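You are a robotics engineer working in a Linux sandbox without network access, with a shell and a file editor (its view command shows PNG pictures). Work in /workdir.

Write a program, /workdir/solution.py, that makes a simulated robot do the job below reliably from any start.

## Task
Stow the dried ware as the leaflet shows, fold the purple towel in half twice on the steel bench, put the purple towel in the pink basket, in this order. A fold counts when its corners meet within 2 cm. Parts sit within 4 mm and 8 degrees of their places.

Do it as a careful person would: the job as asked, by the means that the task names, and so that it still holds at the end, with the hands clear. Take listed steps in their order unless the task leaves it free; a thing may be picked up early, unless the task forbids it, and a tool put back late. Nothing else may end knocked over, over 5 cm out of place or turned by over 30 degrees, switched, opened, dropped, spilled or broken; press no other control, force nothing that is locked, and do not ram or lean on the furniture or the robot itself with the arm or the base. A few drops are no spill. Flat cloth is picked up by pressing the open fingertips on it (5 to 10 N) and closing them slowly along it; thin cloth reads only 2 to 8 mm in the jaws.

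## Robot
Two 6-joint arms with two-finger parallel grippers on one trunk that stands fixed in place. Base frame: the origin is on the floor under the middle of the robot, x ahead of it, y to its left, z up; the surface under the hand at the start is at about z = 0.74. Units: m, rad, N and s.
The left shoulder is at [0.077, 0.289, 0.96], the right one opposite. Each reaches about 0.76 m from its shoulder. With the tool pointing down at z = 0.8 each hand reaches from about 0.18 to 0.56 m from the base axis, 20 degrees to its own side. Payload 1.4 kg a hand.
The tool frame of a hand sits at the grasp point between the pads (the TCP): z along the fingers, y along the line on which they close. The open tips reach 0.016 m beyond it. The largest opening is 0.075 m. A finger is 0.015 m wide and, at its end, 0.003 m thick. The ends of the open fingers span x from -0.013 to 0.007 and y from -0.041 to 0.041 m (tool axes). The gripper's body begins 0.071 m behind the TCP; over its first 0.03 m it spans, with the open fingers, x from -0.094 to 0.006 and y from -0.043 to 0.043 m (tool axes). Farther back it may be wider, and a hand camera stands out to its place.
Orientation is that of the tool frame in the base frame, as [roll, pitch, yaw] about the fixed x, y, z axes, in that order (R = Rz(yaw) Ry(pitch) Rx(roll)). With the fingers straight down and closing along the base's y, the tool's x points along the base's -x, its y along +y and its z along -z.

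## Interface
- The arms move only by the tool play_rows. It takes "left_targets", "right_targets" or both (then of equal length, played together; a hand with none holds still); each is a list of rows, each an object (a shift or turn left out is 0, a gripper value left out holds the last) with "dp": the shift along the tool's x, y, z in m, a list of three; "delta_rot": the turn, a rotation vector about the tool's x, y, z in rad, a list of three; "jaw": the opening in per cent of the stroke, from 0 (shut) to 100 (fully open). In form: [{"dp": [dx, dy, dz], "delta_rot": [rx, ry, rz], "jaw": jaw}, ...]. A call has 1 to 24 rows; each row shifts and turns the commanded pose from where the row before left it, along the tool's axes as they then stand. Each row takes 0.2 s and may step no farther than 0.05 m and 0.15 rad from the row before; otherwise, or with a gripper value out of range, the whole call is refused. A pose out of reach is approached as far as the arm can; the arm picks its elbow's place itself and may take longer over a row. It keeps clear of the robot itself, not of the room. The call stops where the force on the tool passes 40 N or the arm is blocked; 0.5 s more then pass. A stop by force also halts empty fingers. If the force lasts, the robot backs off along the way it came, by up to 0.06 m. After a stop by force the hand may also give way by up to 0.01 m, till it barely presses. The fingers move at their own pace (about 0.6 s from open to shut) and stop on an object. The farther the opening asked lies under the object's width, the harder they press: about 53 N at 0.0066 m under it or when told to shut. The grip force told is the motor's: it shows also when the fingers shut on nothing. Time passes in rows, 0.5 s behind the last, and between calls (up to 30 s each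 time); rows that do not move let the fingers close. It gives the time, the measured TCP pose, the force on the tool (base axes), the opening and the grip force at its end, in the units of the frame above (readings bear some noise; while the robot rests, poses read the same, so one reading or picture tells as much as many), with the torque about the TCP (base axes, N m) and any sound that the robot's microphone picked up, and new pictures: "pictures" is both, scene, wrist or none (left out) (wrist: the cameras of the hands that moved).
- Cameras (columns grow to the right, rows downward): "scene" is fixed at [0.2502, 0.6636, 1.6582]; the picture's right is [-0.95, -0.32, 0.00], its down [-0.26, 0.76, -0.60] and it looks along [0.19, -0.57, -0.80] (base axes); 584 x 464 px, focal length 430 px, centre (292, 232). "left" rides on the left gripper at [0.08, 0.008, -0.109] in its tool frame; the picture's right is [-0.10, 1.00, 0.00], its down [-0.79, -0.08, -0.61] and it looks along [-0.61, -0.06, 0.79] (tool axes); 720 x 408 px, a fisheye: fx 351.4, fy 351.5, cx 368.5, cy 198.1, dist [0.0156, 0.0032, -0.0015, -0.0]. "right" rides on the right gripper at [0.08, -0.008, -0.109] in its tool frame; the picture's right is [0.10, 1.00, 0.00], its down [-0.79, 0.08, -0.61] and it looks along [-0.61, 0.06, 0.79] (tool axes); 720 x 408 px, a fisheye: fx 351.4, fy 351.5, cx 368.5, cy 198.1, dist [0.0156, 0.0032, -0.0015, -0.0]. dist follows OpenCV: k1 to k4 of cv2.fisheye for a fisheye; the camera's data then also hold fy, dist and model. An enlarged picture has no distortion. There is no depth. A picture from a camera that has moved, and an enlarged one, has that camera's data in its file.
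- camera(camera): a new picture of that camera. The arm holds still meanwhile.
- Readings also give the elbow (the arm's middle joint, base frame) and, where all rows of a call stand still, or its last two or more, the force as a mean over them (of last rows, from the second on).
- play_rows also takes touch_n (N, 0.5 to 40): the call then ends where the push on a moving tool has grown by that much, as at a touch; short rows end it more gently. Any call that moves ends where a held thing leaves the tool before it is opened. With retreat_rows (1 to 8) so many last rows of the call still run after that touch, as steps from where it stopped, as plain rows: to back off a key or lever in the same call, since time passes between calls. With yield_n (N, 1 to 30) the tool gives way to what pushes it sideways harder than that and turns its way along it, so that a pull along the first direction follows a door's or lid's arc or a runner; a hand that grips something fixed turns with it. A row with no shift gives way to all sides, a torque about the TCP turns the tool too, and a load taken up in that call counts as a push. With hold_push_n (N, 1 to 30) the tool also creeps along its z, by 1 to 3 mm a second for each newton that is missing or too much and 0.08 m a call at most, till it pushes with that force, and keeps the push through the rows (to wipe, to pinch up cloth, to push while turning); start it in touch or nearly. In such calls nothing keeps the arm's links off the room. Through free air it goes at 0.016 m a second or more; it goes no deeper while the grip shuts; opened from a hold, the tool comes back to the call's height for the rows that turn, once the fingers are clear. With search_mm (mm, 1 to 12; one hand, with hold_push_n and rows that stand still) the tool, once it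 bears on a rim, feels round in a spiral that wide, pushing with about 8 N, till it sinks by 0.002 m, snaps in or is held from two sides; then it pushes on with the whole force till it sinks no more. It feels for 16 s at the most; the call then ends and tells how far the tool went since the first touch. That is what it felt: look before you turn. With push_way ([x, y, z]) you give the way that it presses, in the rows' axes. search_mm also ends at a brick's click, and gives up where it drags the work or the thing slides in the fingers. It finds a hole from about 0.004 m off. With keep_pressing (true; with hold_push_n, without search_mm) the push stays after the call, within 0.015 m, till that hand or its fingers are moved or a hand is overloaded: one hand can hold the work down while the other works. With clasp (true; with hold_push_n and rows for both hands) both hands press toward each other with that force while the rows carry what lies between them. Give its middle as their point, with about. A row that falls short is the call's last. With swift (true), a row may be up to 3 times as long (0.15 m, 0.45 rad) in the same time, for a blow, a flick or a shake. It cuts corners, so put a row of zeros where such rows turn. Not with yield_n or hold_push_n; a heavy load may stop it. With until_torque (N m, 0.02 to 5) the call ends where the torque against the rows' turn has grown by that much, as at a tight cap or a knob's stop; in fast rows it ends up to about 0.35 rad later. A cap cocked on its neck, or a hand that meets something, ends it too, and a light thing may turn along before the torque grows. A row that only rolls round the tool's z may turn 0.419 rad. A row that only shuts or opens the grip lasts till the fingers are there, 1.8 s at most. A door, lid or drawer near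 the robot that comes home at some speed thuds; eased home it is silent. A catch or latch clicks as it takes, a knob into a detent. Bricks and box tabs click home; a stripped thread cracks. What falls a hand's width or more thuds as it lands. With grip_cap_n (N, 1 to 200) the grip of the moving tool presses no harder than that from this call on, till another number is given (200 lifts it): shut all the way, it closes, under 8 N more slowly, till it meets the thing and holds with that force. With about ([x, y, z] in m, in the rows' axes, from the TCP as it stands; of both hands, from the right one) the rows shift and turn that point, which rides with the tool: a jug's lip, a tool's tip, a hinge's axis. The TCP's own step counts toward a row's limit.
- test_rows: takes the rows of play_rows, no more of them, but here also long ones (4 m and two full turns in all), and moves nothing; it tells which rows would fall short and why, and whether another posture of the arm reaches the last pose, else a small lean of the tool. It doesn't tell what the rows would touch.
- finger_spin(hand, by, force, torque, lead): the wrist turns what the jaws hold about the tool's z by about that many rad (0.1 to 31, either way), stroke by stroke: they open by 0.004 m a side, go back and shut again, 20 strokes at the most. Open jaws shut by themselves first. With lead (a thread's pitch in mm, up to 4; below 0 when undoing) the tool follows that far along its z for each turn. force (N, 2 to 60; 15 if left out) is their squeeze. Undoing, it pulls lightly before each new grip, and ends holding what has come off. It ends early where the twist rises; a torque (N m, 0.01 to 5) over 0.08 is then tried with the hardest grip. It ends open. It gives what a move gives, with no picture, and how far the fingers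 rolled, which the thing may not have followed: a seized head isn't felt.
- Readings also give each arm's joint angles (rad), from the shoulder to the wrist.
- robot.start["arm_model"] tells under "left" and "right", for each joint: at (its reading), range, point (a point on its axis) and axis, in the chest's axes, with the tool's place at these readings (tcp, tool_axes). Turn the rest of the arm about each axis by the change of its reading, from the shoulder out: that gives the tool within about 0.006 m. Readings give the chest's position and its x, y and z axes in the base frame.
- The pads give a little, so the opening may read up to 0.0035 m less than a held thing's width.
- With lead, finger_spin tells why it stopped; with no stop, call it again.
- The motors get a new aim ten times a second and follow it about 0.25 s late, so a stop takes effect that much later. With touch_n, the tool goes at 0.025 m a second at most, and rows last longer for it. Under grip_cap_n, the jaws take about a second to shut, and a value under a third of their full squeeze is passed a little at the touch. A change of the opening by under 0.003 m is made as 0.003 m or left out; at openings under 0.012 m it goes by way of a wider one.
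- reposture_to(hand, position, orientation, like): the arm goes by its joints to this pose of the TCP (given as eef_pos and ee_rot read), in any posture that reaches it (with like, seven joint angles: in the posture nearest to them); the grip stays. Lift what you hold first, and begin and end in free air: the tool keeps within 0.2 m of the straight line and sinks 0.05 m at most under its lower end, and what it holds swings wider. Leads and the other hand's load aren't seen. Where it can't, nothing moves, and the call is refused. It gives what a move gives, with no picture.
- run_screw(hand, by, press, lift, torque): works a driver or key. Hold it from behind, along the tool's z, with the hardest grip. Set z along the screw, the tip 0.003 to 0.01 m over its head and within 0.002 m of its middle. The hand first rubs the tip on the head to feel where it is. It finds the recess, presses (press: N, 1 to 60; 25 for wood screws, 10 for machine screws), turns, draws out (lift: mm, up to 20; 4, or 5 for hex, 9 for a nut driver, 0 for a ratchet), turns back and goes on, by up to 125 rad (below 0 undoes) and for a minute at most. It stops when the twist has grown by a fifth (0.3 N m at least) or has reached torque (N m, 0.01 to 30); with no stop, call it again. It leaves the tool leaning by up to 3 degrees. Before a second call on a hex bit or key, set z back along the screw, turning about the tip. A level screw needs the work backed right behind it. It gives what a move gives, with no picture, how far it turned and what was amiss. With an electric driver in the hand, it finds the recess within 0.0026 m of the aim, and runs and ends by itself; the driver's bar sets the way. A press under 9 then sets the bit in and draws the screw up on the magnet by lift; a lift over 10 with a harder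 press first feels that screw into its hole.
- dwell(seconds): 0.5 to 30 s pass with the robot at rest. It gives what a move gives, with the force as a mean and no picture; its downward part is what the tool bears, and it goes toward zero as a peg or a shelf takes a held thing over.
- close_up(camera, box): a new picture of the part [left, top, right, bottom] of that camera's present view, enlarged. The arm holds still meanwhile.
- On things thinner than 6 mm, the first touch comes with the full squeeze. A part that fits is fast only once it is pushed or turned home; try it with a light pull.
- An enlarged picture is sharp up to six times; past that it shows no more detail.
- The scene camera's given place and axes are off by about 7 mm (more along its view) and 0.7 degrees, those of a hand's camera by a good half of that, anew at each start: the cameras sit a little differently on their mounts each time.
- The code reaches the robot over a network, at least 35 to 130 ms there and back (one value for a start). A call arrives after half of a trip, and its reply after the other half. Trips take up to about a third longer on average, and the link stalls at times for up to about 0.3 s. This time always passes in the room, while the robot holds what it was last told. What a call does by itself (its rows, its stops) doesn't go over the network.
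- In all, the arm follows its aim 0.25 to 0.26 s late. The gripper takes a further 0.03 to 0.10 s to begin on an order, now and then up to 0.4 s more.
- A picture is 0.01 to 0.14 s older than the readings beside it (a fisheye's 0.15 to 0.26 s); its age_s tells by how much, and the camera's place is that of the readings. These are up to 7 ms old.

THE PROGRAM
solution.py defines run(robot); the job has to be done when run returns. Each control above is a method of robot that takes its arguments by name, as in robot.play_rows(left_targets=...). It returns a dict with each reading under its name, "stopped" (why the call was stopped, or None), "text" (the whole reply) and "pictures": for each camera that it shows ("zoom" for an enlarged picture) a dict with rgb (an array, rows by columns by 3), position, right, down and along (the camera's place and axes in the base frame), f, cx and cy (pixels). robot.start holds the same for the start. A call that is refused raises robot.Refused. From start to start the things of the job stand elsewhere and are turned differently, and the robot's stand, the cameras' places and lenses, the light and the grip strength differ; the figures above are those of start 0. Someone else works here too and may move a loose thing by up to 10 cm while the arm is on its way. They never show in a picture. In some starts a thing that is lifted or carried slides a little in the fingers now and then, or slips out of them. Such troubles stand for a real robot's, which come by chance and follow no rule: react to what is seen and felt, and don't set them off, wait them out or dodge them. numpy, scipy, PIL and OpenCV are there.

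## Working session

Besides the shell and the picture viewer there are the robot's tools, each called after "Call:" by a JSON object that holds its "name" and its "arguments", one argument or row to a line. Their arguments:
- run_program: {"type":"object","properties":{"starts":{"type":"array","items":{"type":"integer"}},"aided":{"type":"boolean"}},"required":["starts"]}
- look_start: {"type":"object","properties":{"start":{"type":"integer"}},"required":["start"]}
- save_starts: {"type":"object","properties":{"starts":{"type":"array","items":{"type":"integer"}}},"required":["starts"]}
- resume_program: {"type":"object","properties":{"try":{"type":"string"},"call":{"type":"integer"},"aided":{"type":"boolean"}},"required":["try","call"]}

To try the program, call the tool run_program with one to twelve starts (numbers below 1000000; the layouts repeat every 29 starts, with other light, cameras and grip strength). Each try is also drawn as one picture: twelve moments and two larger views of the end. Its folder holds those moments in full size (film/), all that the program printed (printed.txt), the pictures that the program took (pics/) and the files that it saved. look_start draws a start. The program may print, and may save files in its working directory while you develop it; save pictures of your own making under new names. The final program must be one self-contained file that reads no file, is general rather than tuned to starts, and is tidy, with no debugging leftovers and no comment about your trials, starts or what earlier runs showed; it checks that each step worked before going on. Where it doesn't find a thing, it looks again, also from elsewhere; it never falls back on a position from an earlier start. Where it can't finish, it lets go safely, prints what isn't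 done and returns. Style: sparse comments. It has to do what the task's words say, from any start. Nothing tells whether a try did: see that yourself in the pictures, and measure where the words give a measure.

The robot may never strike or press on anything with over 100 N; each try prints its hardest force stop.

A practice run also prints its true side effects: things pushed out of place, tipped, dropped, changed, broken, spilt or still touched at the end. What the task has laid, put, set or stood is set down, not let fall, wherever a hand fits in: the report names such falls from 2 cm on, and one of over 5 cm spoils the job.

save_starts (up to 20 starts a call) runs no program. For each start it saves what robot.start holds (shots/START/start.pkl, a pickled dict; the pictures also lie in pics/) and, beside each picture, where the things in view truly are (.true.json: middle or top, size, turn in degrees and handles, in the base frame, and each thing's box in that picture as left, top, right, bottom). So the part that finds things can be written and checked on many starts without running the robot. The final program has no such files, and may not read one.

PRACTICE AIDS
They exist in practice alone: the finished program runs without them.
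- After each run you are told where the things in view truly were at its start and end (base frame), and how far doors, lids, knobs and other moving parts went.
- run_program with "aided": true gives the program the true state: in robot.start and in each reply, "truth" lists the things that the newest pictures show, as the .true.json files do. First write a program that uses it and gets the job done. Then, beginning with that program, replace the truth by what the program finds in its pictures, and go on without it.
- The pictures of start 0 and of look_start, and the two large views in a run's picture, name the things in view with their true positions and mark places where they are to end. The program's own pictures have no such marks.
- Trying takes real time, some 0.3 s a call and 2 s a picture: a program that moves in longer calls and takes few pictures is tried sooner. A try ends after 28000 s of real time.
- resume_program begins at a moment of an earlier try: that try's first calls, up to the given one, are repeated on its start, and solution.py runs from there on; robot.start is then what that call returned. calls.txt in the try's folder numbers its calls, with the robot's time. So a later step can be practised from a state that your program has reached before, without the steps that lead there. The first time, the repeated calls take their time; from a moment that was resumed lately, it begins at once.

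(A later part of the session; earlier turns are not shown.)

```bash
cd /workdir && cat src/e_ware.py
```

```text
# For a pinch on the rim: its radius and height, the slope of the wall, how deep the tips go, and the mass.
PINCH = {BOWL: (0.0595, 0.053, 22, 0.009, 0.2),
         SMALL_BASIN: (0.0745, 0.05, 42, 0.02, 0.1),
         LARGE_BASIN: (0.0885, 0.056, 42, 0.024, 0.15)}
ORDER = [LARGE_BASIN, SMALL_BASIN] + [BOWL] * BOWLS
SEATS = 0.008, 0.012, 0.016
# The ware nests as deep as the leaflet shows only if it is turned by whole facets.
BOWL_STEP, FACET = 0.01, 22.5
# Radius and height of the rim's inner edge, and of its outer one.
RIMS = {BOWL: ((0.0575, 0.052), (0.061, 0.052)),
        SMALL_BASIN: ((0.0675, 0.0475), (0.079, 0.049)),
        LARGE_BASIN: ((0.0815, 0.053), (0.093, 0.0546))}
# How far a vessel, and a ladle, may have moved in the fingers: from the usual to a bad slide.
SLIPS = (((0.0015, 0.0012, 0.0015, 0.04, 0.04, 0.02), (0.003, 0.0015, 0.004, 0.12, 0.15, 0.03), (0.005, 0.002, 0.006, 0.12, 0.4, 0.05)),
         ((0.002, 0.0006, 0.0007, 0.03, 0.04, 0.01), (0.006, 0.001, 0.002, 0.08, 0.15, 0.03), (0.012, 0.001, 0.003, 0.15, 0.4, 0.05)))
AJAR, FORK = 0.032, 0.056
TRIES = 5


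def upright(axis):
    """The least turn that makes an axis vertical."""
    return turn(unit(np.cross(axis, UP)) * np.arccos(np.clip(axis[2], -1, 1)))


def limited(v, most):
    return v * min(1, most / (np.linalg.norm(v) + 1e-12))


def pinch_pose(thing, azimuth, side, lean):
    """The hand's pose for a pinch on the rim of a vessel."""
    radius, height, slope, depth, _ = PINCH[thing.kind]
    square = tool(azimuth + 180, slope, 90 * side)
    R = square @ about((0, 1, 0), lean)
    p = radius * heading(azimuth) + height * UP + depth * square[:, 2] - TIP * R[:, 2] + 0.003 * R[:, 0]
    tipped = upright(thing.R[:, 2]).T if thing.tilt > 2 else np.eye(3)
    return thing.p + tipped @ p, tipped @ R


class Job:
    """What the steps share: the robot, the room and ways through it."""

    def __init__(self, room):
        self.room, self.body = room, room.body

    def other(self, arm):
        return self.body.left if arm is self.body.right else self.body.right

    def nearest_arm(self, p):
        return min(self.body.arms, key=lambda arm: dist(arm.foot, p))

    def travel(self, arm, p, R, over=0.9, **options):
        """Goes up, across and down to a pose."""
        start, R0 = arm.goal()
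        path = [(at(start, over), R0)] if start[2] < over - 0.01 and dist(start, p) > 0.03 else []
        if p[2] < over - 0.01 and dist(start, p) > 0.03:
            path.append((at(p, over), R))
        self.body.move({arm: [*path, (p, R)]}, **options)

    def park(self, arm, **options):
        if dist(arm.p, (0.26, 0.33 * arm.sign)) > 0.02:
            self.travel(arm, vec(0.26, 0.33 * arm.sign, 0.97), tool(), 0.95, **options)

    def withdraw(self, arm):
        """Lets go where the hand is, and backs out along the fingers."""
        arm.burden, arm.aim = 0, arm.read_pose()
        with suppress(Again):
            self.body.grip([arm], min(arm.gap + 0.012, OPEN))
        for way in (-0.04 * arm.R[:, 2], 0.04 * UP):
            with suppress(Again):
                self.body.shift(arm, way, step=0.012)

    def in_hand(self, arm, view, held):
        """The held thing (kind, place and axes in the hand), measured anew."""
        (p, R), (kind, offset, axes) = view.hand, held
        fits = []
        for spread, first in zip(SLIPS[kind is LADLE], (2500, 12000, 30000)):
            thing = Thing(kind, p + R @ offset, R @ axes, vec(*spread), (p + 0.01 * R[:, 2], R))
            fits.append((view.polish(thing, first=first) - 0.01 * len(fits), thing))
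            if fits[-1][0] > CLEAR[kind] + 0.1 * (kind is LADLE):
                break
        clear, thing = max(fits, key=lambda f: f[0])
        log('   in hand', ytru(self.room.robot.last, thing), np.round([f[0] for f in fits], 2), (thing.x[:3] * 1e3).round(1), np.degrees(thing.x[3:]).round(1), 'tilt %.1f' % thing.tilt, arm.gap)
        if arm.gap < 0.0012 or clear < 0.6 * CLEAR[kind]:
            raise Again("it is not in the hand")
        return kind, R.T @ (thing.p - p), R.T @ thing.R

    def carried(self, arm, held):
        p, R = arm.pose
        return Thing(held[0], p + R @ held[1], R @ held[2])

    def view_of(self, arm, target, aside=0, distance=0.27):
        """Takes the hand's camera to a place from which it sees a target."""
        self.park(self.other(arm))
        for tilt in range(10, 71, 10):
            p, R = self.room.vantage(arm, target, tool(arm.azimuth(target) + aside, tilt), distance)
            if self.ease(arm, p, R, OPEN) < 1:
                self.travel(arm, p, R, 0.93, jaw=OPEN, rest=3)
                return self.room.look(arm)
        return None

    def ease(self, arm, p, R, gap, skip=(), back=0.0, spare=0.06):
        """How well a pose suits: 0 is best, above 1 it cannot be taken."""
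        reach = min(arm.spare(p, R), arm.spare(p + back * UP, R))
        if reach < spare:
            return 9.0
        fingers, body = hand_points(p, R, gap)
        room = min(self.room.clearance(fingers, skip), self.room.clearance(body) - 0.004)
        inner = dist(p - 0.2 * R[:, 2], arm.foot)
        if room < 0.002 or inner < 0.13:
            return 9.0
        trunk = np.maximum(body[:, 0] - 0.15, np.abs(body[:, 1]) - 0.24).min()
        return np.dot((0.35, 0.4, 0.2, 0.9), np.maximum(0, 1 - vec(reach / 0.3, room / 0.015, inner / 0.2, trunk / 0.03)))


class Stacking(Job):
    """Nests the basins and bowls on the stand's ring."""

    def __init__(self, room):
        super().__init__(room)
        self.stack, self.upset, self.failed, self.pinch = [], [], [], None
        self.last_seen, self.dropped = room.stand.p, False

    def offset(self, thing):
        return at(thing.point(0, 0, 0.04) - self.room.stand.p, 0)

    def seat(self):
        """Where the foot of the next vessel belongs."""
        axis, level = self.room.stand.p, len(self.stack)
        if level < 3:
            return at(axis, BENCH + SEATS[level])
        off, usual = limited(self.offset(self.stack[-1]), 0.008), BENCH + SEATS[2] + BOWL_STEP * (level - 3)
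        z = usual + 0.7 * np.clip(self.stack[-1].p[2] - usual, -0.004, 0.006)
        return at(axis + off - limited(off, 0.0015), z + BOWL_STEP)

    def hover(self):
        return max([BENCH + 0.04] + [t.p[2] + t.kind.height for t in self.stack]) + 0.012

    def plan(self, arm, thing, seat):
        """The pinch that suits both the vessel's place and its seat; None if there is none."""
        seated, home, plans = Thing(thing.kind, seat), arm.azimuth(seat) + 180, []
        for side in (1, -1):
            for lean in (0, -12, -24, -36, -45):
                there = min(self.ease(arm, *pinch_pose(seated, home + a, side, lean), 0.02, self.stack,
                                      self.hover() - seat[2], 0.12) for a in range(-90, 91, 10))
                if there < 1:
                    failed = [a for p, (a, s, _) in self.failed if s == side and dist(p, thing.p) < 0.03]
                    here, azimuth = min((self.ease(arm, *pinch_pose(thing, a, side, lean), AJAR, [thing], 0.07)
                                         + sum(abs(wrap(a - b)) < 35 for b in failed), a) for a in range(0, 360, 10))
                    plans.append((here + there + abs(lean) / 100, azimuth, side, lean))
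        return min(plans)[1:] if plans and min(plans)[0] < 5 else None

    def spare_places(self, kind, near):
        """Free flat places for a vessel between the robot and the stand, the nearest first."""
        room, places = self.room, []
        for x in np.arange(0.27, room.stand.p[0] - 0.04, 0.02):
            for y in np.arange(-0.5, 0.3, 0.02) + room.stand.p[1]:
                z = room.ground(vec(x, y, 0), kind.discs[-1][0])
                if z and all(dist((x, y), t.p) > t.kind.radius + kind.radius + 0.02 for t in room.things if t.kind.discs):
                    places.append(vec(x, y, z))
        return sorted(places, key=lambda p: dist(p, near))

    def route(self, thing):
        """The arm that takes a vessel, and where to: its seat or, if that is too far, within the other arm's reach."""
        arm, seat = self.nearest_arm(thing.p), self.seat()
        for hand in (arm, self.other(arm)):
            if self.plan(hand, thing, seat):
                return hand, seat, True
        for place in self.spare_places(thing.kind, self.other(arm).foot)[:120:4]:
            if self.plan(arm, thing, place) and self.plan(self.other(arm), Thing(thing.kind, place), seat):
                return arm, place, False
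        raise GiveUp(f"a {thing.kind.name} is out of reach")

    def relocate(self, view, thing):
        """Replaces a listed vessel by what this picture shows of it."""
        self.room.forget(thing)
        self.last_seen = thing.p
        seen = self.room.locate(view, thing.kind, thing.p)
        if seen is None:
            raise Again("it is not where it was")
        self.room.things.append(seen)
        log('   moved %.1f tilt %.1f' % (1e3 * dist(seen.p, thing.p), seen.tilt))
        return seen

    def pick(self, arm, thing, seat):
        body, room = self.body, self.room
        for _ in range(4):
            pinch = self.plan(arm, thing, seat)
            log('plan', thing.kind.name, arm.side, pinch, body.reply['time_s'])
            if pinch is None:
                raise Again("there is no pinch for it")
            self.pinch = thing.p, pinch
            p, R = pinch_pose(thing, *pinch)
            self.travel(arm, p - 0.035 * R[:, 2] + 0.025 * UP, R, 0.88, jaw=AJAR, rest=3)
            before, thing = thing, self.relocate(room.look(arm), thing)
            if dist(before.p, thing.p) < 0.012:
                break
        p, R = pinch_pose(thing, *pinch)
        body.go(arm, p - 0.02 * R[:, 2], R, step=0.02, rest=3)
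        before, thing = thing, self.relocate(room.snap(arm), thing)
        if dist(before.p, thing.p) > 0.006:
            raise Again("it was moved")
        p, R = pinch_pose(thing, *pinch)
        body.trim(arm, p - 0.02 * R[:, 2], R, 0.002, 1)
        body.shift(arm, 0.02 * R[:, 2], step=0.008, rest=1)
        body.trim(arm, p, R, 0.001, 2)
        log('   miss', (R.T @ (arm.p - p) * 1e3).round(1))
        p, R = arm.pose
        room.forget(thing)
        body.grip([arm], 0.012, 2)
        body.grip([arm], 0)
        arm.burden = PINCH[thing.kind][4]
        body.shift(arm, 0.015 * UP, step=0.008, rest=3)
        return self.in_hand(arm, room.snap(arm), (thing.kind, R.T @ (thing.p - p), R.T @ thing.R))

    def level(self, held, centre, R):
        """The hand's pose that holds the vessel upright at a place."""
        R = upright(R @ held[2][:, 2]) @ R
        return centre - R @ held[1], R

    def holding(self, arm, held, centre, spin=0.0):
        """The same, with the vessel turned by whole facets."""
        R = self.level(held, centre, arm.R)[1]
        yaw = bearing(R @ held[2][:, 0])
        return self.level(held, centre, about(UP, FACET * round((yaw + spin) / FACET) - yaw) @ R)

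    def best_spin(self, arm, held, seat, high):
        for spare in (0.02, -0.04, -0.1):
            cost, spin = min((self.ease(arm, *self.holding(arm, held, seat, s), 0.02, self.stack, high - seat[2], spare)
                              + abs(s) / 2000, s) for s in np.arange(-180, 180, FACET))
            if cost < 5:
                return spin
        raise Again("it sits badly in the hand")

    def carry(self, arm, held, seat, high):
        """Brings a vessel over its seat, as low as the things on the way allow."""
        low = BENCH + 0.072
        first = self.level(held, at(self.carried(arm, held).p, low), arm.R)
        last = self.holding(arm, held, at(seat, high), self.best_spin(arm, held, seat, high))
        before = last[0] - 0.1 * heading(arm.azimuth(seat)) * (high > low), last[1]
        middle = arm.midway(first, before)
        middle = self.level(held, at(middle[0] + middle[1] @ held[1], max(high, low)), middle[1])
        self.body.move({arm: [first, middle, before, last]}, step=0.03, angle=0.1, rest=3)
        return self.in_hand(arm, self.room.look(arm, [self.carried(arm, held)]), held)

    def set_down(self, arm, held, seat, nested):
        """Lets a vessel go just above its seat, where the outer finger is still clear of the rim below."""
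        body, room, kind = self.body, self.room, held[0]
        away = unit(at(seat - arm.p, 0))
        tight = nested and kind is SMALL_BASIN
        seat = seat + (0.002 * UP + 0.0055 * away if tight else 0.003 * UP if nested and kind is BOWL else 0.0015 * UP)
        p, R = self.holding(arm, held, seat + 0.007 * UP)
        body.trim(arm, at(p, arm.p[2]), R, 0.002, 1)
        body.shift(arm, (p[2] - arm.p[2]) * UP, step=0.012, rest=1)
        body.trim(arm, p, R, 0.001, 2)
        held = self.in_hand(arm, room.snap(arm), held)
        body.trim(arm, *self.holding(arm, held, seat), 0.001, 3)
        log('   near ', ((self.carried(arm, held).p - at(room.stand.p, BENCH)) * 1e3).round(1), arm.force, tru(body.reply))
        body.shift(arm, -0.002 * away, jaw=arm.gap + (0.0055 if tight else 0.012), rest=1)
        log('   open ', ((self.carried(arm, held).p - at(room.stand.p, BENCH)) * 1e3).round(1), arm.force, tru(body.reply))
        arm.burden = 0
        if tight:
            body.grip([arm], arm.gap + 0.012, 4, 0.0062 * arm.R[:, 1] * np.sign(arm.R[:, 1] @ away))
        body.shift(arm, -(PINCH[kind][3] + 0.012) * arm.R[:, 2] - 0.005 * away * tight, step=0.006)
        log('   back ', 'away', away[:2].round(2), arm.force, tru(body.reply))
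        body.shift(arm, 0.035 * UP - 0.005 * arm.R[:, 2], jaw=AJAR, rest=3)

    def measure(self, arm, kind, around, view=None, others=()):
        """The vessel that lies at a place in the stack, or None."""
        thing = Thing(kind, around, spread=vec(0.004, 0.004, 0.002, 0.03, 0.03, 1e-5) if kind is BOWL else STANDING)
        view = view or self.room.look(arm, [thing])
        clear = view.polish(thing, others)
        log('   measure', kind.name[0], '%.2f' % clear, (self.offset(thing)[:2] * 1e3).round(1), 'z %.1f tilt %.1f' % ((thing.p[2] - BENCH) * 1e3, thing.tilt), tru(self.body.robot.last, 3), ''.join(t.kind.name[0] for t in view.marks))
        thing.landmark = False
        return thing if clear > 0.8 * CLEAR[kind] else None

    def look_at_ring(self, arm, tilt=24, roll=90):
        ring = self.room.stand.p
        self.park(self.other(arm))
        p = at(ring - 0.085 * heading(arm.azimuth(ring)), max(0.87, self.hover() + 0.045))
        self.travel(arm, *arm.leaned(p, tool(arm.azimuth(ring), tilt, roll), 0.1), jaw=AJAR, rest=3)
        return self.room.look(arm)

    def exposed(self):
        """The vessels of the stack that can still be seen and moved, from the top down."""
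        return self.stack[::-1][:2 if len(self.stack) == 2 else 1]

    def remeasure(self, arm):
        for hand in (arm, self.other(arm)):
            view, seen = self.look_at_ring(hand), []
            for thing in self.exposed():
                seen.append(self.measure(hand, thing.kind, thing.p, view, [t for t in seen if t]))
                if seen[-1]:
                    self.stack[self.stack.index(thing)] = self.room.things[self.room.things.index(thing)] = seen[-1]
            if seen[0]:
                return
        raise Again("the top of the stack is not seen")

    def nudge_pose(self, centre, kind, azimuth, tilt, pull):
        """The pose in which both open fingers just touch a vessel's near rim, from inside or outside."""
        radius, height = RIMS[kind][not pull]
        x, y, z = (0.0064, 0.0041, 0.002) if pull else (-0.008, 0, 0.013)
        R = tool(azimuth, tilt)
        return centre + height * UP - np.sqrt(radius ** 2 - (FORK / 2 + y) ** 2) * heading(azimuth) - R @ vec(x, 0, z), R

    def centre(self):
        """Moves the stack's top to the middle: the two fingers, like a fork, pull or push a near rim."""
        body, exposed, ways = self.body, self.exposed(), []
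        nudges = [(exposed[0], self.offset(exposed[0]), True)]
        if len(self.stack) != 3:
            nudges.append((exposed[-1], np.mean([self.offset(t) for t in exposed], axis=0), False))
        for (thing, off, pull), arm, aside in product(nudges, body.arms, range(-45, 46, 15)):
            goal = at(self.room.stand.p + self.offset(thing) - off, thing.p[2])
            azimuth = arm.azimuth(goal) + aside
            poses = [self.nudge_pose(goal, thing.kind, azimuth, tilt, pull) for tilt in range(28, 46, 3)]
            pose = next((pose for pose in poses if arm.spare(pose[0] + 0.012 * heading(azimuth) + 0.02 * UP, pose[1]) > 0.08), None)
            back = heading(azimuth) * (1 if pull else -1)
            if pose and off @ back > 0.0012 and self.ease(arm, *pose, FORK, self.stack) < 1:
                ways.append((unit(off) @ back - abs(aside) / 400 + 0.1 * (dist(arm.p, goal) < 0.25), arm, pose, back, off))
        score, arm, (p, R), back, off = max(ways, key=lambda w: w[0], default=(0, None, (0, 0), 0, 0))
        if score < 0.4:
            return False
        log('   nudge', arm.side, back.round(2), np.degrees(np.arccos(-R[2, 2])).round())
        self.park(self.other(arm))
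        start = p + off + 0.004 * back
        self.travel(arm, start + 0.025 * UP, R, max(0.9, self.hover() + 0.03), jaw=FORK, rest=3)
        self.room.look(arm)
        body.go(arm, start, R, step=0.01, rest=1)
        body.trim(arm, start, R, 0.001, 2)
        body.shift(arm, p - start, step=0.002, rest=1)
        body.trim(arm, p, R, 0.0007, 2)
        log('   nudged', ((arm.p - p) * 1e3).round(1), arm.force, tru(body.reply))
        body.move({arm: [(p + 0.006 * back + 0.003 * UP, R), (p + 0.008 * back + 0.03 * UP, R)]}, step=0.008)
        self.remeasure(arm)
        return True

    def learn_ring(self):
        """Looks at the empty ring from the postures in which the hands will work there."""
        left, right = self.body.arms
        for arm, tilt, roll in ((left, 24, -90), (left, 24, 90), (right, 24, -90), (right, 42, 90)):
            self.look_at_ring(arm, tilt, roll)
        self.room.fixed = len(self.room.views)

    def add(self, thing):
        self.stack.append(thing)
        self.room.things.append(thing)

    def seek(self, kind):
        """Looks for a vessel that is not where it should be: on the stack, where it was last, then everywhere."""
        room, seat = self.room, self.seat()
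        if dist(self.last_seen, seat) < 0.15:
            arm = self.nearest_arm(seat)
            seen = self.measure(arm, kind, seat, self.look_at_ring(arm))
            if seen and seen.p[2] > seat[2] - 0.005 and seen.tilt < 12:
                return self.add(seen)
        sweep = [vec(x, y + room.stand.p[1], BENCH) for x in (0.3, 0.52) for y in (-0.55, -0.3, -0.05, 0.2)]
        sweep.sort(key=lambda p: dist(p, self.last_seen))
        for place, aside in [(self.last_seen, 0), (self.last_seen, 40), *[(p, 0) for p in sweep]]:
            view = self.view_of(self.nearest_arm(place), at(place, BENCH + 0.04), aside)
            if view and (seen := room.locate(view, kind, at(place, BENCH), 0.25)):
                log('   found', seen.p, seen.tilt)
                self.upset += [seen.p] * self.dropped
                self.dropped = False
                return room.things.append(seen)
        raise GiveUp(f"a {kind.name} was not found")

    def loose(self, kind):
        return [t for t in self.room.all_of(kind) if t not in self.stack]

    def put_back(self, arm):
        """After a mishap: lowers what may still be in the fingers till it stands, and lets go."""
        if arm.burden:
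            self.last_seen, self.dropped = at(arm.p, BENCH), True
        if arm.burden and arm.gap > 0.0012:
            with suppress(Again):
                self.body.shift(arm, (BENCH + 0.045 - arm.p[2]) * UP, step=0.005, touch_n=8)
        self.withdraw(arm)

    def take_one(self, kind):
        """One attempt to bring a vessel of this kind to the stack, or nearer to it."""
        room = self.room
        if len(self.loose(kind)) < ORDER[len(self.stack):].count(kind):
            return self.seek(kind)
        thing = min(self.loose(kind), key=lambda t: dist(t.p, room.stand.p) + any(dist(t.p, p) < 0.03 for p in self.upset))
        arm, seat, nested = self.route(thing)
        self.park(self.other(arm))
        try:
            held = self.pick(arm, thing, seat)
            held = self.carry(arm, held, seat, self.hover() if nested else BENCH + 0.072)
            self.set_down(arm, held, seat, nested)
        except Again as why:
            self.failed += [self.pinch] * isinstance(why, OutOfReach)
            self.put_back(arm)
            raise
        self.last_seen = seat
        if nested:
            seen = self.measure(arm, kind, seat)
            if seen and seen.p[2] > seat[2] - 0.005:
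                self.add(seen)
        elif seen := room.locate(room.look(arm), kind, seat):
            room.things.append(seen)

    def is_true(self, within):
        return all(np.linalg.norm(self.offset(thing)) < within for thing in self.exposed())

    def true_up(self):
        """Checks the vessel that was set last, by a second look where in doubt, and nudges it to its place."""
        within = 0.002 if len(self.stack) < 5 else 0.003
        if len(self.stack) in (2, len(ORDER)) or not self.is_true(within):
            self.remeasure(min(self.body.arms, key=lambda arm: dist(arm.p, self.room.stand.p)))
        for nudges in range(3):
            if self.is_true(within + 0.0004 * nudges) or not self.centre():
                return

    def run(self):
        self.learn_ring()
        for level, kind in enumerate(ORDER):
            for _ in range(3 * TRIES):
                try:
                    if len(self.stack) > level:
                        self.true_up()
                        break
                    self.take_one(kind)
                except Again as why:
                    log('   AGAIN', why)
                    for arm in self.body.arms:
                        if arm.p[2] < 0.87:
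                            self.withdraw(arm)
            if len(self.stack) == level:
                raise GiveUp(f"a {kind.name} could not be stacked")
```

```bash
cd /workdir && cat ed.py && cat mk.sh && cat e11.py && cat t3.sh && cat src/h_main.py && cat src/dev.py
```

```text
def sub(path, a, b, n=1):
    s=open(path).read(); assert s.count(a)>=1, (path,a); open(path,'w').write(s.replace(a,b) if n==0 else s.replace(a,b,n))
def between(path, a, b, new):
    s=open(path).read(); i=s.index(a); j=len(s) if b is None else s.index(b,i); open(path,'w').write(s[:i]+new+s[j:])
#!/bin/bash
# dev build: core + dev helpers + e.py
cat src/[a-h]_*.py src/dev.py ${1:-e.py} > solution.py; python3 -m py_compile solution.py
real_run=run
def staged(cls,tag):
  class S(cls):
    def run(s):
      r=s.room.robot
      for c in r.calls: tru(c[2]); towel(c[2],s.room)
      s.room.sxy=STANDXY[0]
      if tag=='1': report(s.room)
      else: s.body.dwell(); checkpoint('room'+tag,r,s.room)
      try: super().run()
      except Exception as e: log('END',tag,repr(e),s.body.reply['time_s']); raise
      log('DONE'+tag,tru(r.last,9) if tag=='1' else htru(r.last),s.body.reply['time_s'],'wall %.0f'%(time.time()-T0))
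  return S
T0=time.time()
STEPS=[(n,staged(c,str(i+1))) for i,(n,c) in enumerate(STEPS)]
def run(robot):
  robot=Tape(robot)
  try: real_run(robot)
  finally: log('wall %.0f cpu %.0f'%(time.time()-T0,time.process_time())); robot.save(); pickle.dump(SHOTS,open('shots.pkl','wb'))
#!/bin/bash
n=${1:-$(ls runs | tail -1 | cut -c1-3)}
for d in runs/${n}_*; do echo "== ${d:5}"; grep -E "${2:-DONE|END|AGAIN|STOP|CYC (bef|aft)|FINAL|^wall}" $d/log.txt | grep -v "held thing\|as much as was" | sed -e 's/^ *//' -e 's/GAPS //' -e 's/REL //' -e 's/CYC //' | cut -c1-${3:-190}; done; date


STEPS = (("stacking the basins and bowls", Stacking), ("hanging the ladles", Hanging),
         ("folding the towel and putting it in the basket", Folding))


def surveyed(body):
    for swing in (0, 12, -12):
        with suppress(Again):
            room = Room(body)
            room.survey(swing)
            return room
    raise GiveUp("the stand and the ware were not found")


def clear_hands(room):
    job = Job(room)
    for arm in sorted(room.body.arms, key=lambda arm: arm.p[2]):
        if arm.p[2] < 0.86:
            job.withdraw(arm)
        with suppress(Again):
            job.park(arm, jaw=OPEN)


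def run(robot):
    body, room, steps = Robot(robot), None, list(STEPS)
    try:
        room = surveyed(body)
        while steps:
            steps[0][1](room).run()
            steps.pop(0)
        print("Done: the ware is stowed, and the towel lies folded in the basket.")
    except (GiveUp, Again) as why:
        print(f"Stopped, because {why}. Not done: {'; '.join(name for name, _ in steps)}.")
    if room:
        clear_hands(room)

import pickle, os, time
np.set_printoptions(precision=4,suppress=True,linewidth=200)
LOGF=open('log.txt','w')
def log(*a):
    print(*a,file=LOGF,flush=True)
def state(b,tag='',arms=None):
    for a in arms or b.arms:
        p,R=a.pose; g=a.goal()
        log('%6.1f'%b.reply['time_s'],tag,a.side[0],p,'err',np.round((p-g[0])*1000,1),np.round(np.degrees(turn_of(R@g[1].T)),1),'F',a.force,'gap',a.gap,b.reply[a.side+'_grip_force'],b.reply['stopped'] or '')
def things(rep,name): return [t for t in rep.get('truth',[]) if name in t['name']]
class Tape:
    "records every call, so that a run can be replayed offline"
    def __init__(s,robot): s.r=robot; s.start=robot.start; s.calls=[]; s.Refused=robot.Refused; s.truth={}
    def __getattr__(s,name):
        def f(**k):
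            r=getattr(s.r,name)(**k); s.calls.append((name,k,dict(r,pictures={c:dict(p,rgb=None) for c,p in r.get('pictures',{}).items()}))); s.last=r
            if r.get('stopped'): log('   STOP',name,r['stopped'])
            return r
        return f
    def save(s): pickle.dump((s.start,s.calls),open('tape.pkl','wb'))
def szoom(robot,P,w):
    c=Camera(robot.start['pictures']['scene'])
    u,v=c.project(P); w=w*c.f[0]/np.linalg.norm(P-c.p); h=w*464/584
    u=np.clip(u,w/2,584-w/2); v=np.clip(v,h/2,464-h/2)
    return robot.close_up(camera='scene',box=[int(u-w/2),int(v-h/2),int(u+w/2),int(v+h/2)])
def wzoom(room,view,P,w):
    u,v=view.project(P); h=min(w,400); u=np.clip(u,w/2,720-w/2); v=np.clip(v,h/2,408-h/2)
    return View(room.robot.close_up(camera=view.arm.side,box=[int(u-w/2),int(v-h/2),int(u+w/2),int(v+h/2)])['pictures']['zoom'],view.arm)
def report(room):
    for a in room.body.arms:
        log(a.side,'off',np.degrees(a.x[:6]).round(2),'foot',(a.x[6:9]*1e3).round(1),np.degrees(a.x[9:11]).round(2),'mount',(a.x[11:14]*1e3).round(1),np.degrees(a.x[14:17]).round(2),'sag',np.degrees(a.x[17:]).round(2))
    log(' '.join(v.arm.side[0]+':'+''.join(t.kind.name[0] for t in v.marks) for v in room.views))
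    log([(t.kind.name,*np.round(t.p[:2]*1e3).astype(int).tolist()) for t in room.things])
STANDXY=[]
def tr(rep,kind,near):
    for t in things(rep,'stand'): STANDXY[:]=[vec(*t['centre'][:2],.74)+(0,.1247,0)]
    T=things(rep,{'bowl':'bowl','small basin':'small nest','large basin':'large nest'}[kind.name])
    if T and STANDXY:
        T=sorted(T,key=lambda t:np.linalg.norm(vec(*t['centre'])-near-(0,0,.2)) if dist(t['centre'],near)<.12 else 9)[:1]
        log('   TRUE',[(np.round((vec(*t['centre'])-STANDXY[0])*1e3,1).tolist(),t['tilt']) for t in T])

def tru(rep,last=2):
    for t in things(rep,'stand'): STANDXY[:]=[vec(*t['centre'][:2],.74)+(0,.1247,0)]
    T=[t for t in rep.get('truth',[]) if ('bowl' in t['name'] or 'basin' in t['name']) and STANDXY and dist(t['centre'],STANDXY[0])<.03]
    T.sort(key=lambda t:t['centre'][2]+(-.02 if 'large' in t['name'] else -.01 if 'small' in t['name'] else 0))
    return ' '.join('%s(%.0f %.0f %.0f|%d,%.0f)'%(t['name'][0].upper(),*((vec(*t['centre'])-STANDXY[0])*1e3-(0,0,t['size'][2]*500)),t['tilt'],(t['yaw']+11.25)%22.5-11.25) for t in T[-last:])
def checkpoint(name,robot,obj):
    room=obj if isinstance(obj,Room) else obj.room; r=room.robot
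    room.robot=room.body.robot=room.body.left.robot=room.body.right.robot=None
    for v in room.views: v.shed()
    import types,sys
    class P(pickle.Pickler):
        def persistent_id(s,o):
            if isinstance(o,(type,Kind)):
                for k,v in G.items():
                    if v is o: return k
    P(open(name+'.ck','wb')).dump(obj); log('checkpoint',name,len(robot.calls))
    room.robot=room.body.robot=room.body.left.robot=room.body.right.robot=r
def restore(path,robot):
    class U(pickle.Unpickler):
        def persistent_load(s,k): return G[k]
    obj=U(open(path,'rb')).load(); room=obj if isinstance(obj,Room) else obj.room
    room.robot=room.body.robot=room.body.left.robot=room.body.right.robot=robot
    return obj
G=globals()
def lnear(rep,p):
    T=things(rep,'ladle'); return min(T,key=lambda t:np.linalg.norm(vec(*t['centre'])-p)) if T else None
def ltru(rep,p):
    t=lnear(rep,p); return t and '(%.0f %.0f %.0f) yaw %d tilt %d'%(*(vec(*t['centre'])*1e3),t['yaw'],t['tilt'])
LCENTRE=vec(.09,0,.009)
def lerr(rep,l):
    t=lnear(rep,l.point(*LCENTRE))
    return t and 'err%s yaw %d/%d tilt %d/%.0f'%(((l.point(*LCENTRE)-t['centre'])*1e3).round(0),t['yaw'],bearing(l.R[:,0]),t['tilt'],np.degrees(np.arccos((l.R@CUP_AXES)[2,2])))
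def htru(rep):
    for t in things(rep,'stand'): STANDXY[:]=[vec(*t['centre'][:2],.74)+(0,.1247,0)]
    return ' '.join('(%.0f %.0f %.0f|%d,%d)'%(*((vec(*t['centre'])-STANDXY[0])*1e3),t['yaw'],t['tilt']) for t in things(rep,'ladle') if t['centre'][2]>.82)
def variant(tag):
    i=0
    while True:
        try: os.mkdir('/workdir/var/%s_%d'%(tag,i)); return i
        except FileExistsError: i+=1
def towel(rep,room):
    for t in things(rep,'stand'): STANDXY[:]=[vec(*t['centre'][:2],.74)+(0,.1242,0)]
    T=things(rep,'towel')
    if T: return np.array(T[0]['own_corners'])+at(room.stand.p-STANDXY[0],0),T[0]
    return None,None
def tlog(tag,rep,room):
    c,t=towel(rep,room)
    log('%6.1f'%room.body.reply['time_s'],tag,t and ' | '.join('%.0f %.0f %.0f'%tuple((p-(0,0,.74))*1e3) for p in c)+' open %.2f top %.0f'%(t['lies_open'],(t['top_z']-.74)*1e3),'gap',*['%.1f'%(a.gap*1e3) for a in room.body.arms]); return c
def resumed(robot,path):
    room=restore(path,robot); b=room.body; b.take(robot.start)
    for a in b.arms: a.aim=a.read_pose()
    STANDXY[:]=[room.sxy]; return room
def tipzoom(room,arm,w=260,name=None):
    cam=Camera(dict(rgb=np.zeros((408,720,3)),f=351.4,cx=360,cy=204,dist=[.0156,.0032,-.0015,0]),*arm.camera_in_hand()); u,v=cam.project(vec(0,0,.012))
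    return room.robot.close_up(camera=arm.side,box=[int(u-w/2),int(max(0,v-w/2)),int(u+w/2),int(max(0,v-w/2)+w)])
TUNE={}; SHOTS=[]
def keep(tag,job,views,shape):
    c=tlog(tag,job.room.robot.last,job.room) if tag=='see' else towel(job.room.robot.last,job.room)[0]
    if tag=='see' and c is not None: log('   GAPS',gaps(c))
    SHOTS.append([dict(tag=tag,data=dict(v.data,rgb=cv2.imencode('.png',v.rgb)[1]),p=v.p,R=v.R,hand=v.hand,gap=v.gap,truth=c,around=shape and shape.middle) for v in views])
def gaps(c):
    d=np.linalg.norm((c[:,None]-c)[...,:2],axis=2)
    return ' '.join('%s%s(%.0f %.0f %.0f)'%('ABCD'[i],'ABCD'[j],*((c[j]-c[i])*1e3)) for i in range(4) for j in range(i+1,4) if d[i,j]<.07)
def rel(tag,p,job,way,across,which):
    c=towel(job.room.robot.last,job.room)[0]
    if c is not None: log('   REL',tag,' '.join('%s(%.0f %.0f %.0f)'%(k,(c['ABCD'.index(k)]-p)@way*1e3,(c['ABCD'.index(k)]-p)@across*1e3,(c['ABCD'.index(k)][2]-.74)*1e3) for k in which))
def own(job,facing):
    c,t=towel(job.room.robot.last,job.room); R=about(UP,-facing-90)
    return t and ' '.join('%s(%.0f %.0f %.0f)'%('ABCD'[j],*(R@(c[j]-c[0])*1e3)) for j in (1,2,3))+' top %.0f MAX %.0f'%((t['top_z']-.74)*1e3,np.linalg.norm(c[:,None]-c,axis=2).max()*1e3)
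def peek(job,arm,P,az,tilt,distance=.16,w=150):
    "a close side view of a place"
    p,R=job.room.vantage(arm,P,tool(az,tilt),distance,28)
    job.travel(arm,p,R,.86,jaw=OPEN,rest=3); v=job.room.snap(arm); u=v.project(P); h=w
    x,y=np.clip(u[0],w/2,720-w/2),np.clip(u[1],h/2,408-h/2)
    return job.room.robot.close_up(camera=arm.side,box=[int(x-w/2),int(y-h/2),int(x+w/2),int(y+h/2)])
def ytru(rep,thing):
    T=[t for t in rep.get('truth',[]) if ('bowl' in t['name'] or 'basin' in t['name'])]
    if not T or thing.kind is LADLE: return ''
    t=min(T,key=lambda t:np.linalg.norm(vec(*t['centre'])-thing.point(0,0,.027)))
    return 'yawerr %.1f'%((t['yaw']-bearing(thing.R[:,0])+11.25)%22.5-11.25)
def quick(room):
    "clears the left tray without looking"
    st=Stacking(room); b=room.body; arm=b.left; st.park(b.right); st.look_at_ring(arm,24,-90)
    for i,t in enumerate(sorted([t for t in room.all_of(BOWL) if t.p[1]>room.stand.p[1]],key=lambda t:dist(t.p,room.stand.p))):
      seat=at(room.stand.p,BENCH+.012+.012*i); high=BENCH+.08+.012*i
      for k in range(3):
       try:
        for _ in range(3):
            p,R=pinch_pose(t,*st.plan(arm,t,seat))
            st.travel(arm,p-.03*R[:,2]+.03*UP,R,.88,jaw=AJAR+.008,rest=2); old=t.p; t=st.relocate(room.look(arm),t)
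            if dist(old,t.p)<.01: break
        p,R=pinch_pose(t,*st.plan(arm,t,seat))
        b.move({arm:[(p-.02*R[:,2],R),(p,R)]},step=.015,rest=1); b.grip([arm],0,3)
        held=(BOWL,R.T@(t.p-p),R.T@t.R); room.forget(t); arm.burden=.2
        first=st.holding(arm,held,at(t.p,high)); spin=st.best_spin(arm,held,seat,high); last=st.holding(arm,held,at(seat,high),spin)
        b.move({arm:[first,last,st.holding(arm,held,seat+.006*UP,spin)]},step=.03,rest=1)
        b.grip([arm],.016,1); arm.burden=0; b.move({arm:[(arm.goal()[0]-.025*arm.R[:,2],None),(arm.goal()[0]-.03*arm.R[:,2]+.04*UP,None)]},step=.02)
        break
       except Again as e:
        log('quick',e); st.withdraw(arm); b.anchor([arm])
        if t not in room.things: break
    st.park(arm)
def trayerr(job):
    T=[t for t in things(job.room.robot.last,'tray') if t['centre'][1]>.1]
    if T and STANDXY:
        t=T[0]; p=vec(*t['centre'])+at(job.room.stand.p-STANDXY[0],0); a=np.radians(t['yaw']+90)
        log('   REL rim err %.1f yaw %d/%.1f at %.0f'%((job.rim-(p[1]-.155+(job.far-.12-p[0])*a))*1e3,t['yaw']+90,bearing(job.tray.R[:,0]),(t['centre'][1]-STANDXY[0][1])*1e3-266.5))
Arm.force=property(lambda s:np.array(s.reply[s.side+"_force"],float))
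```

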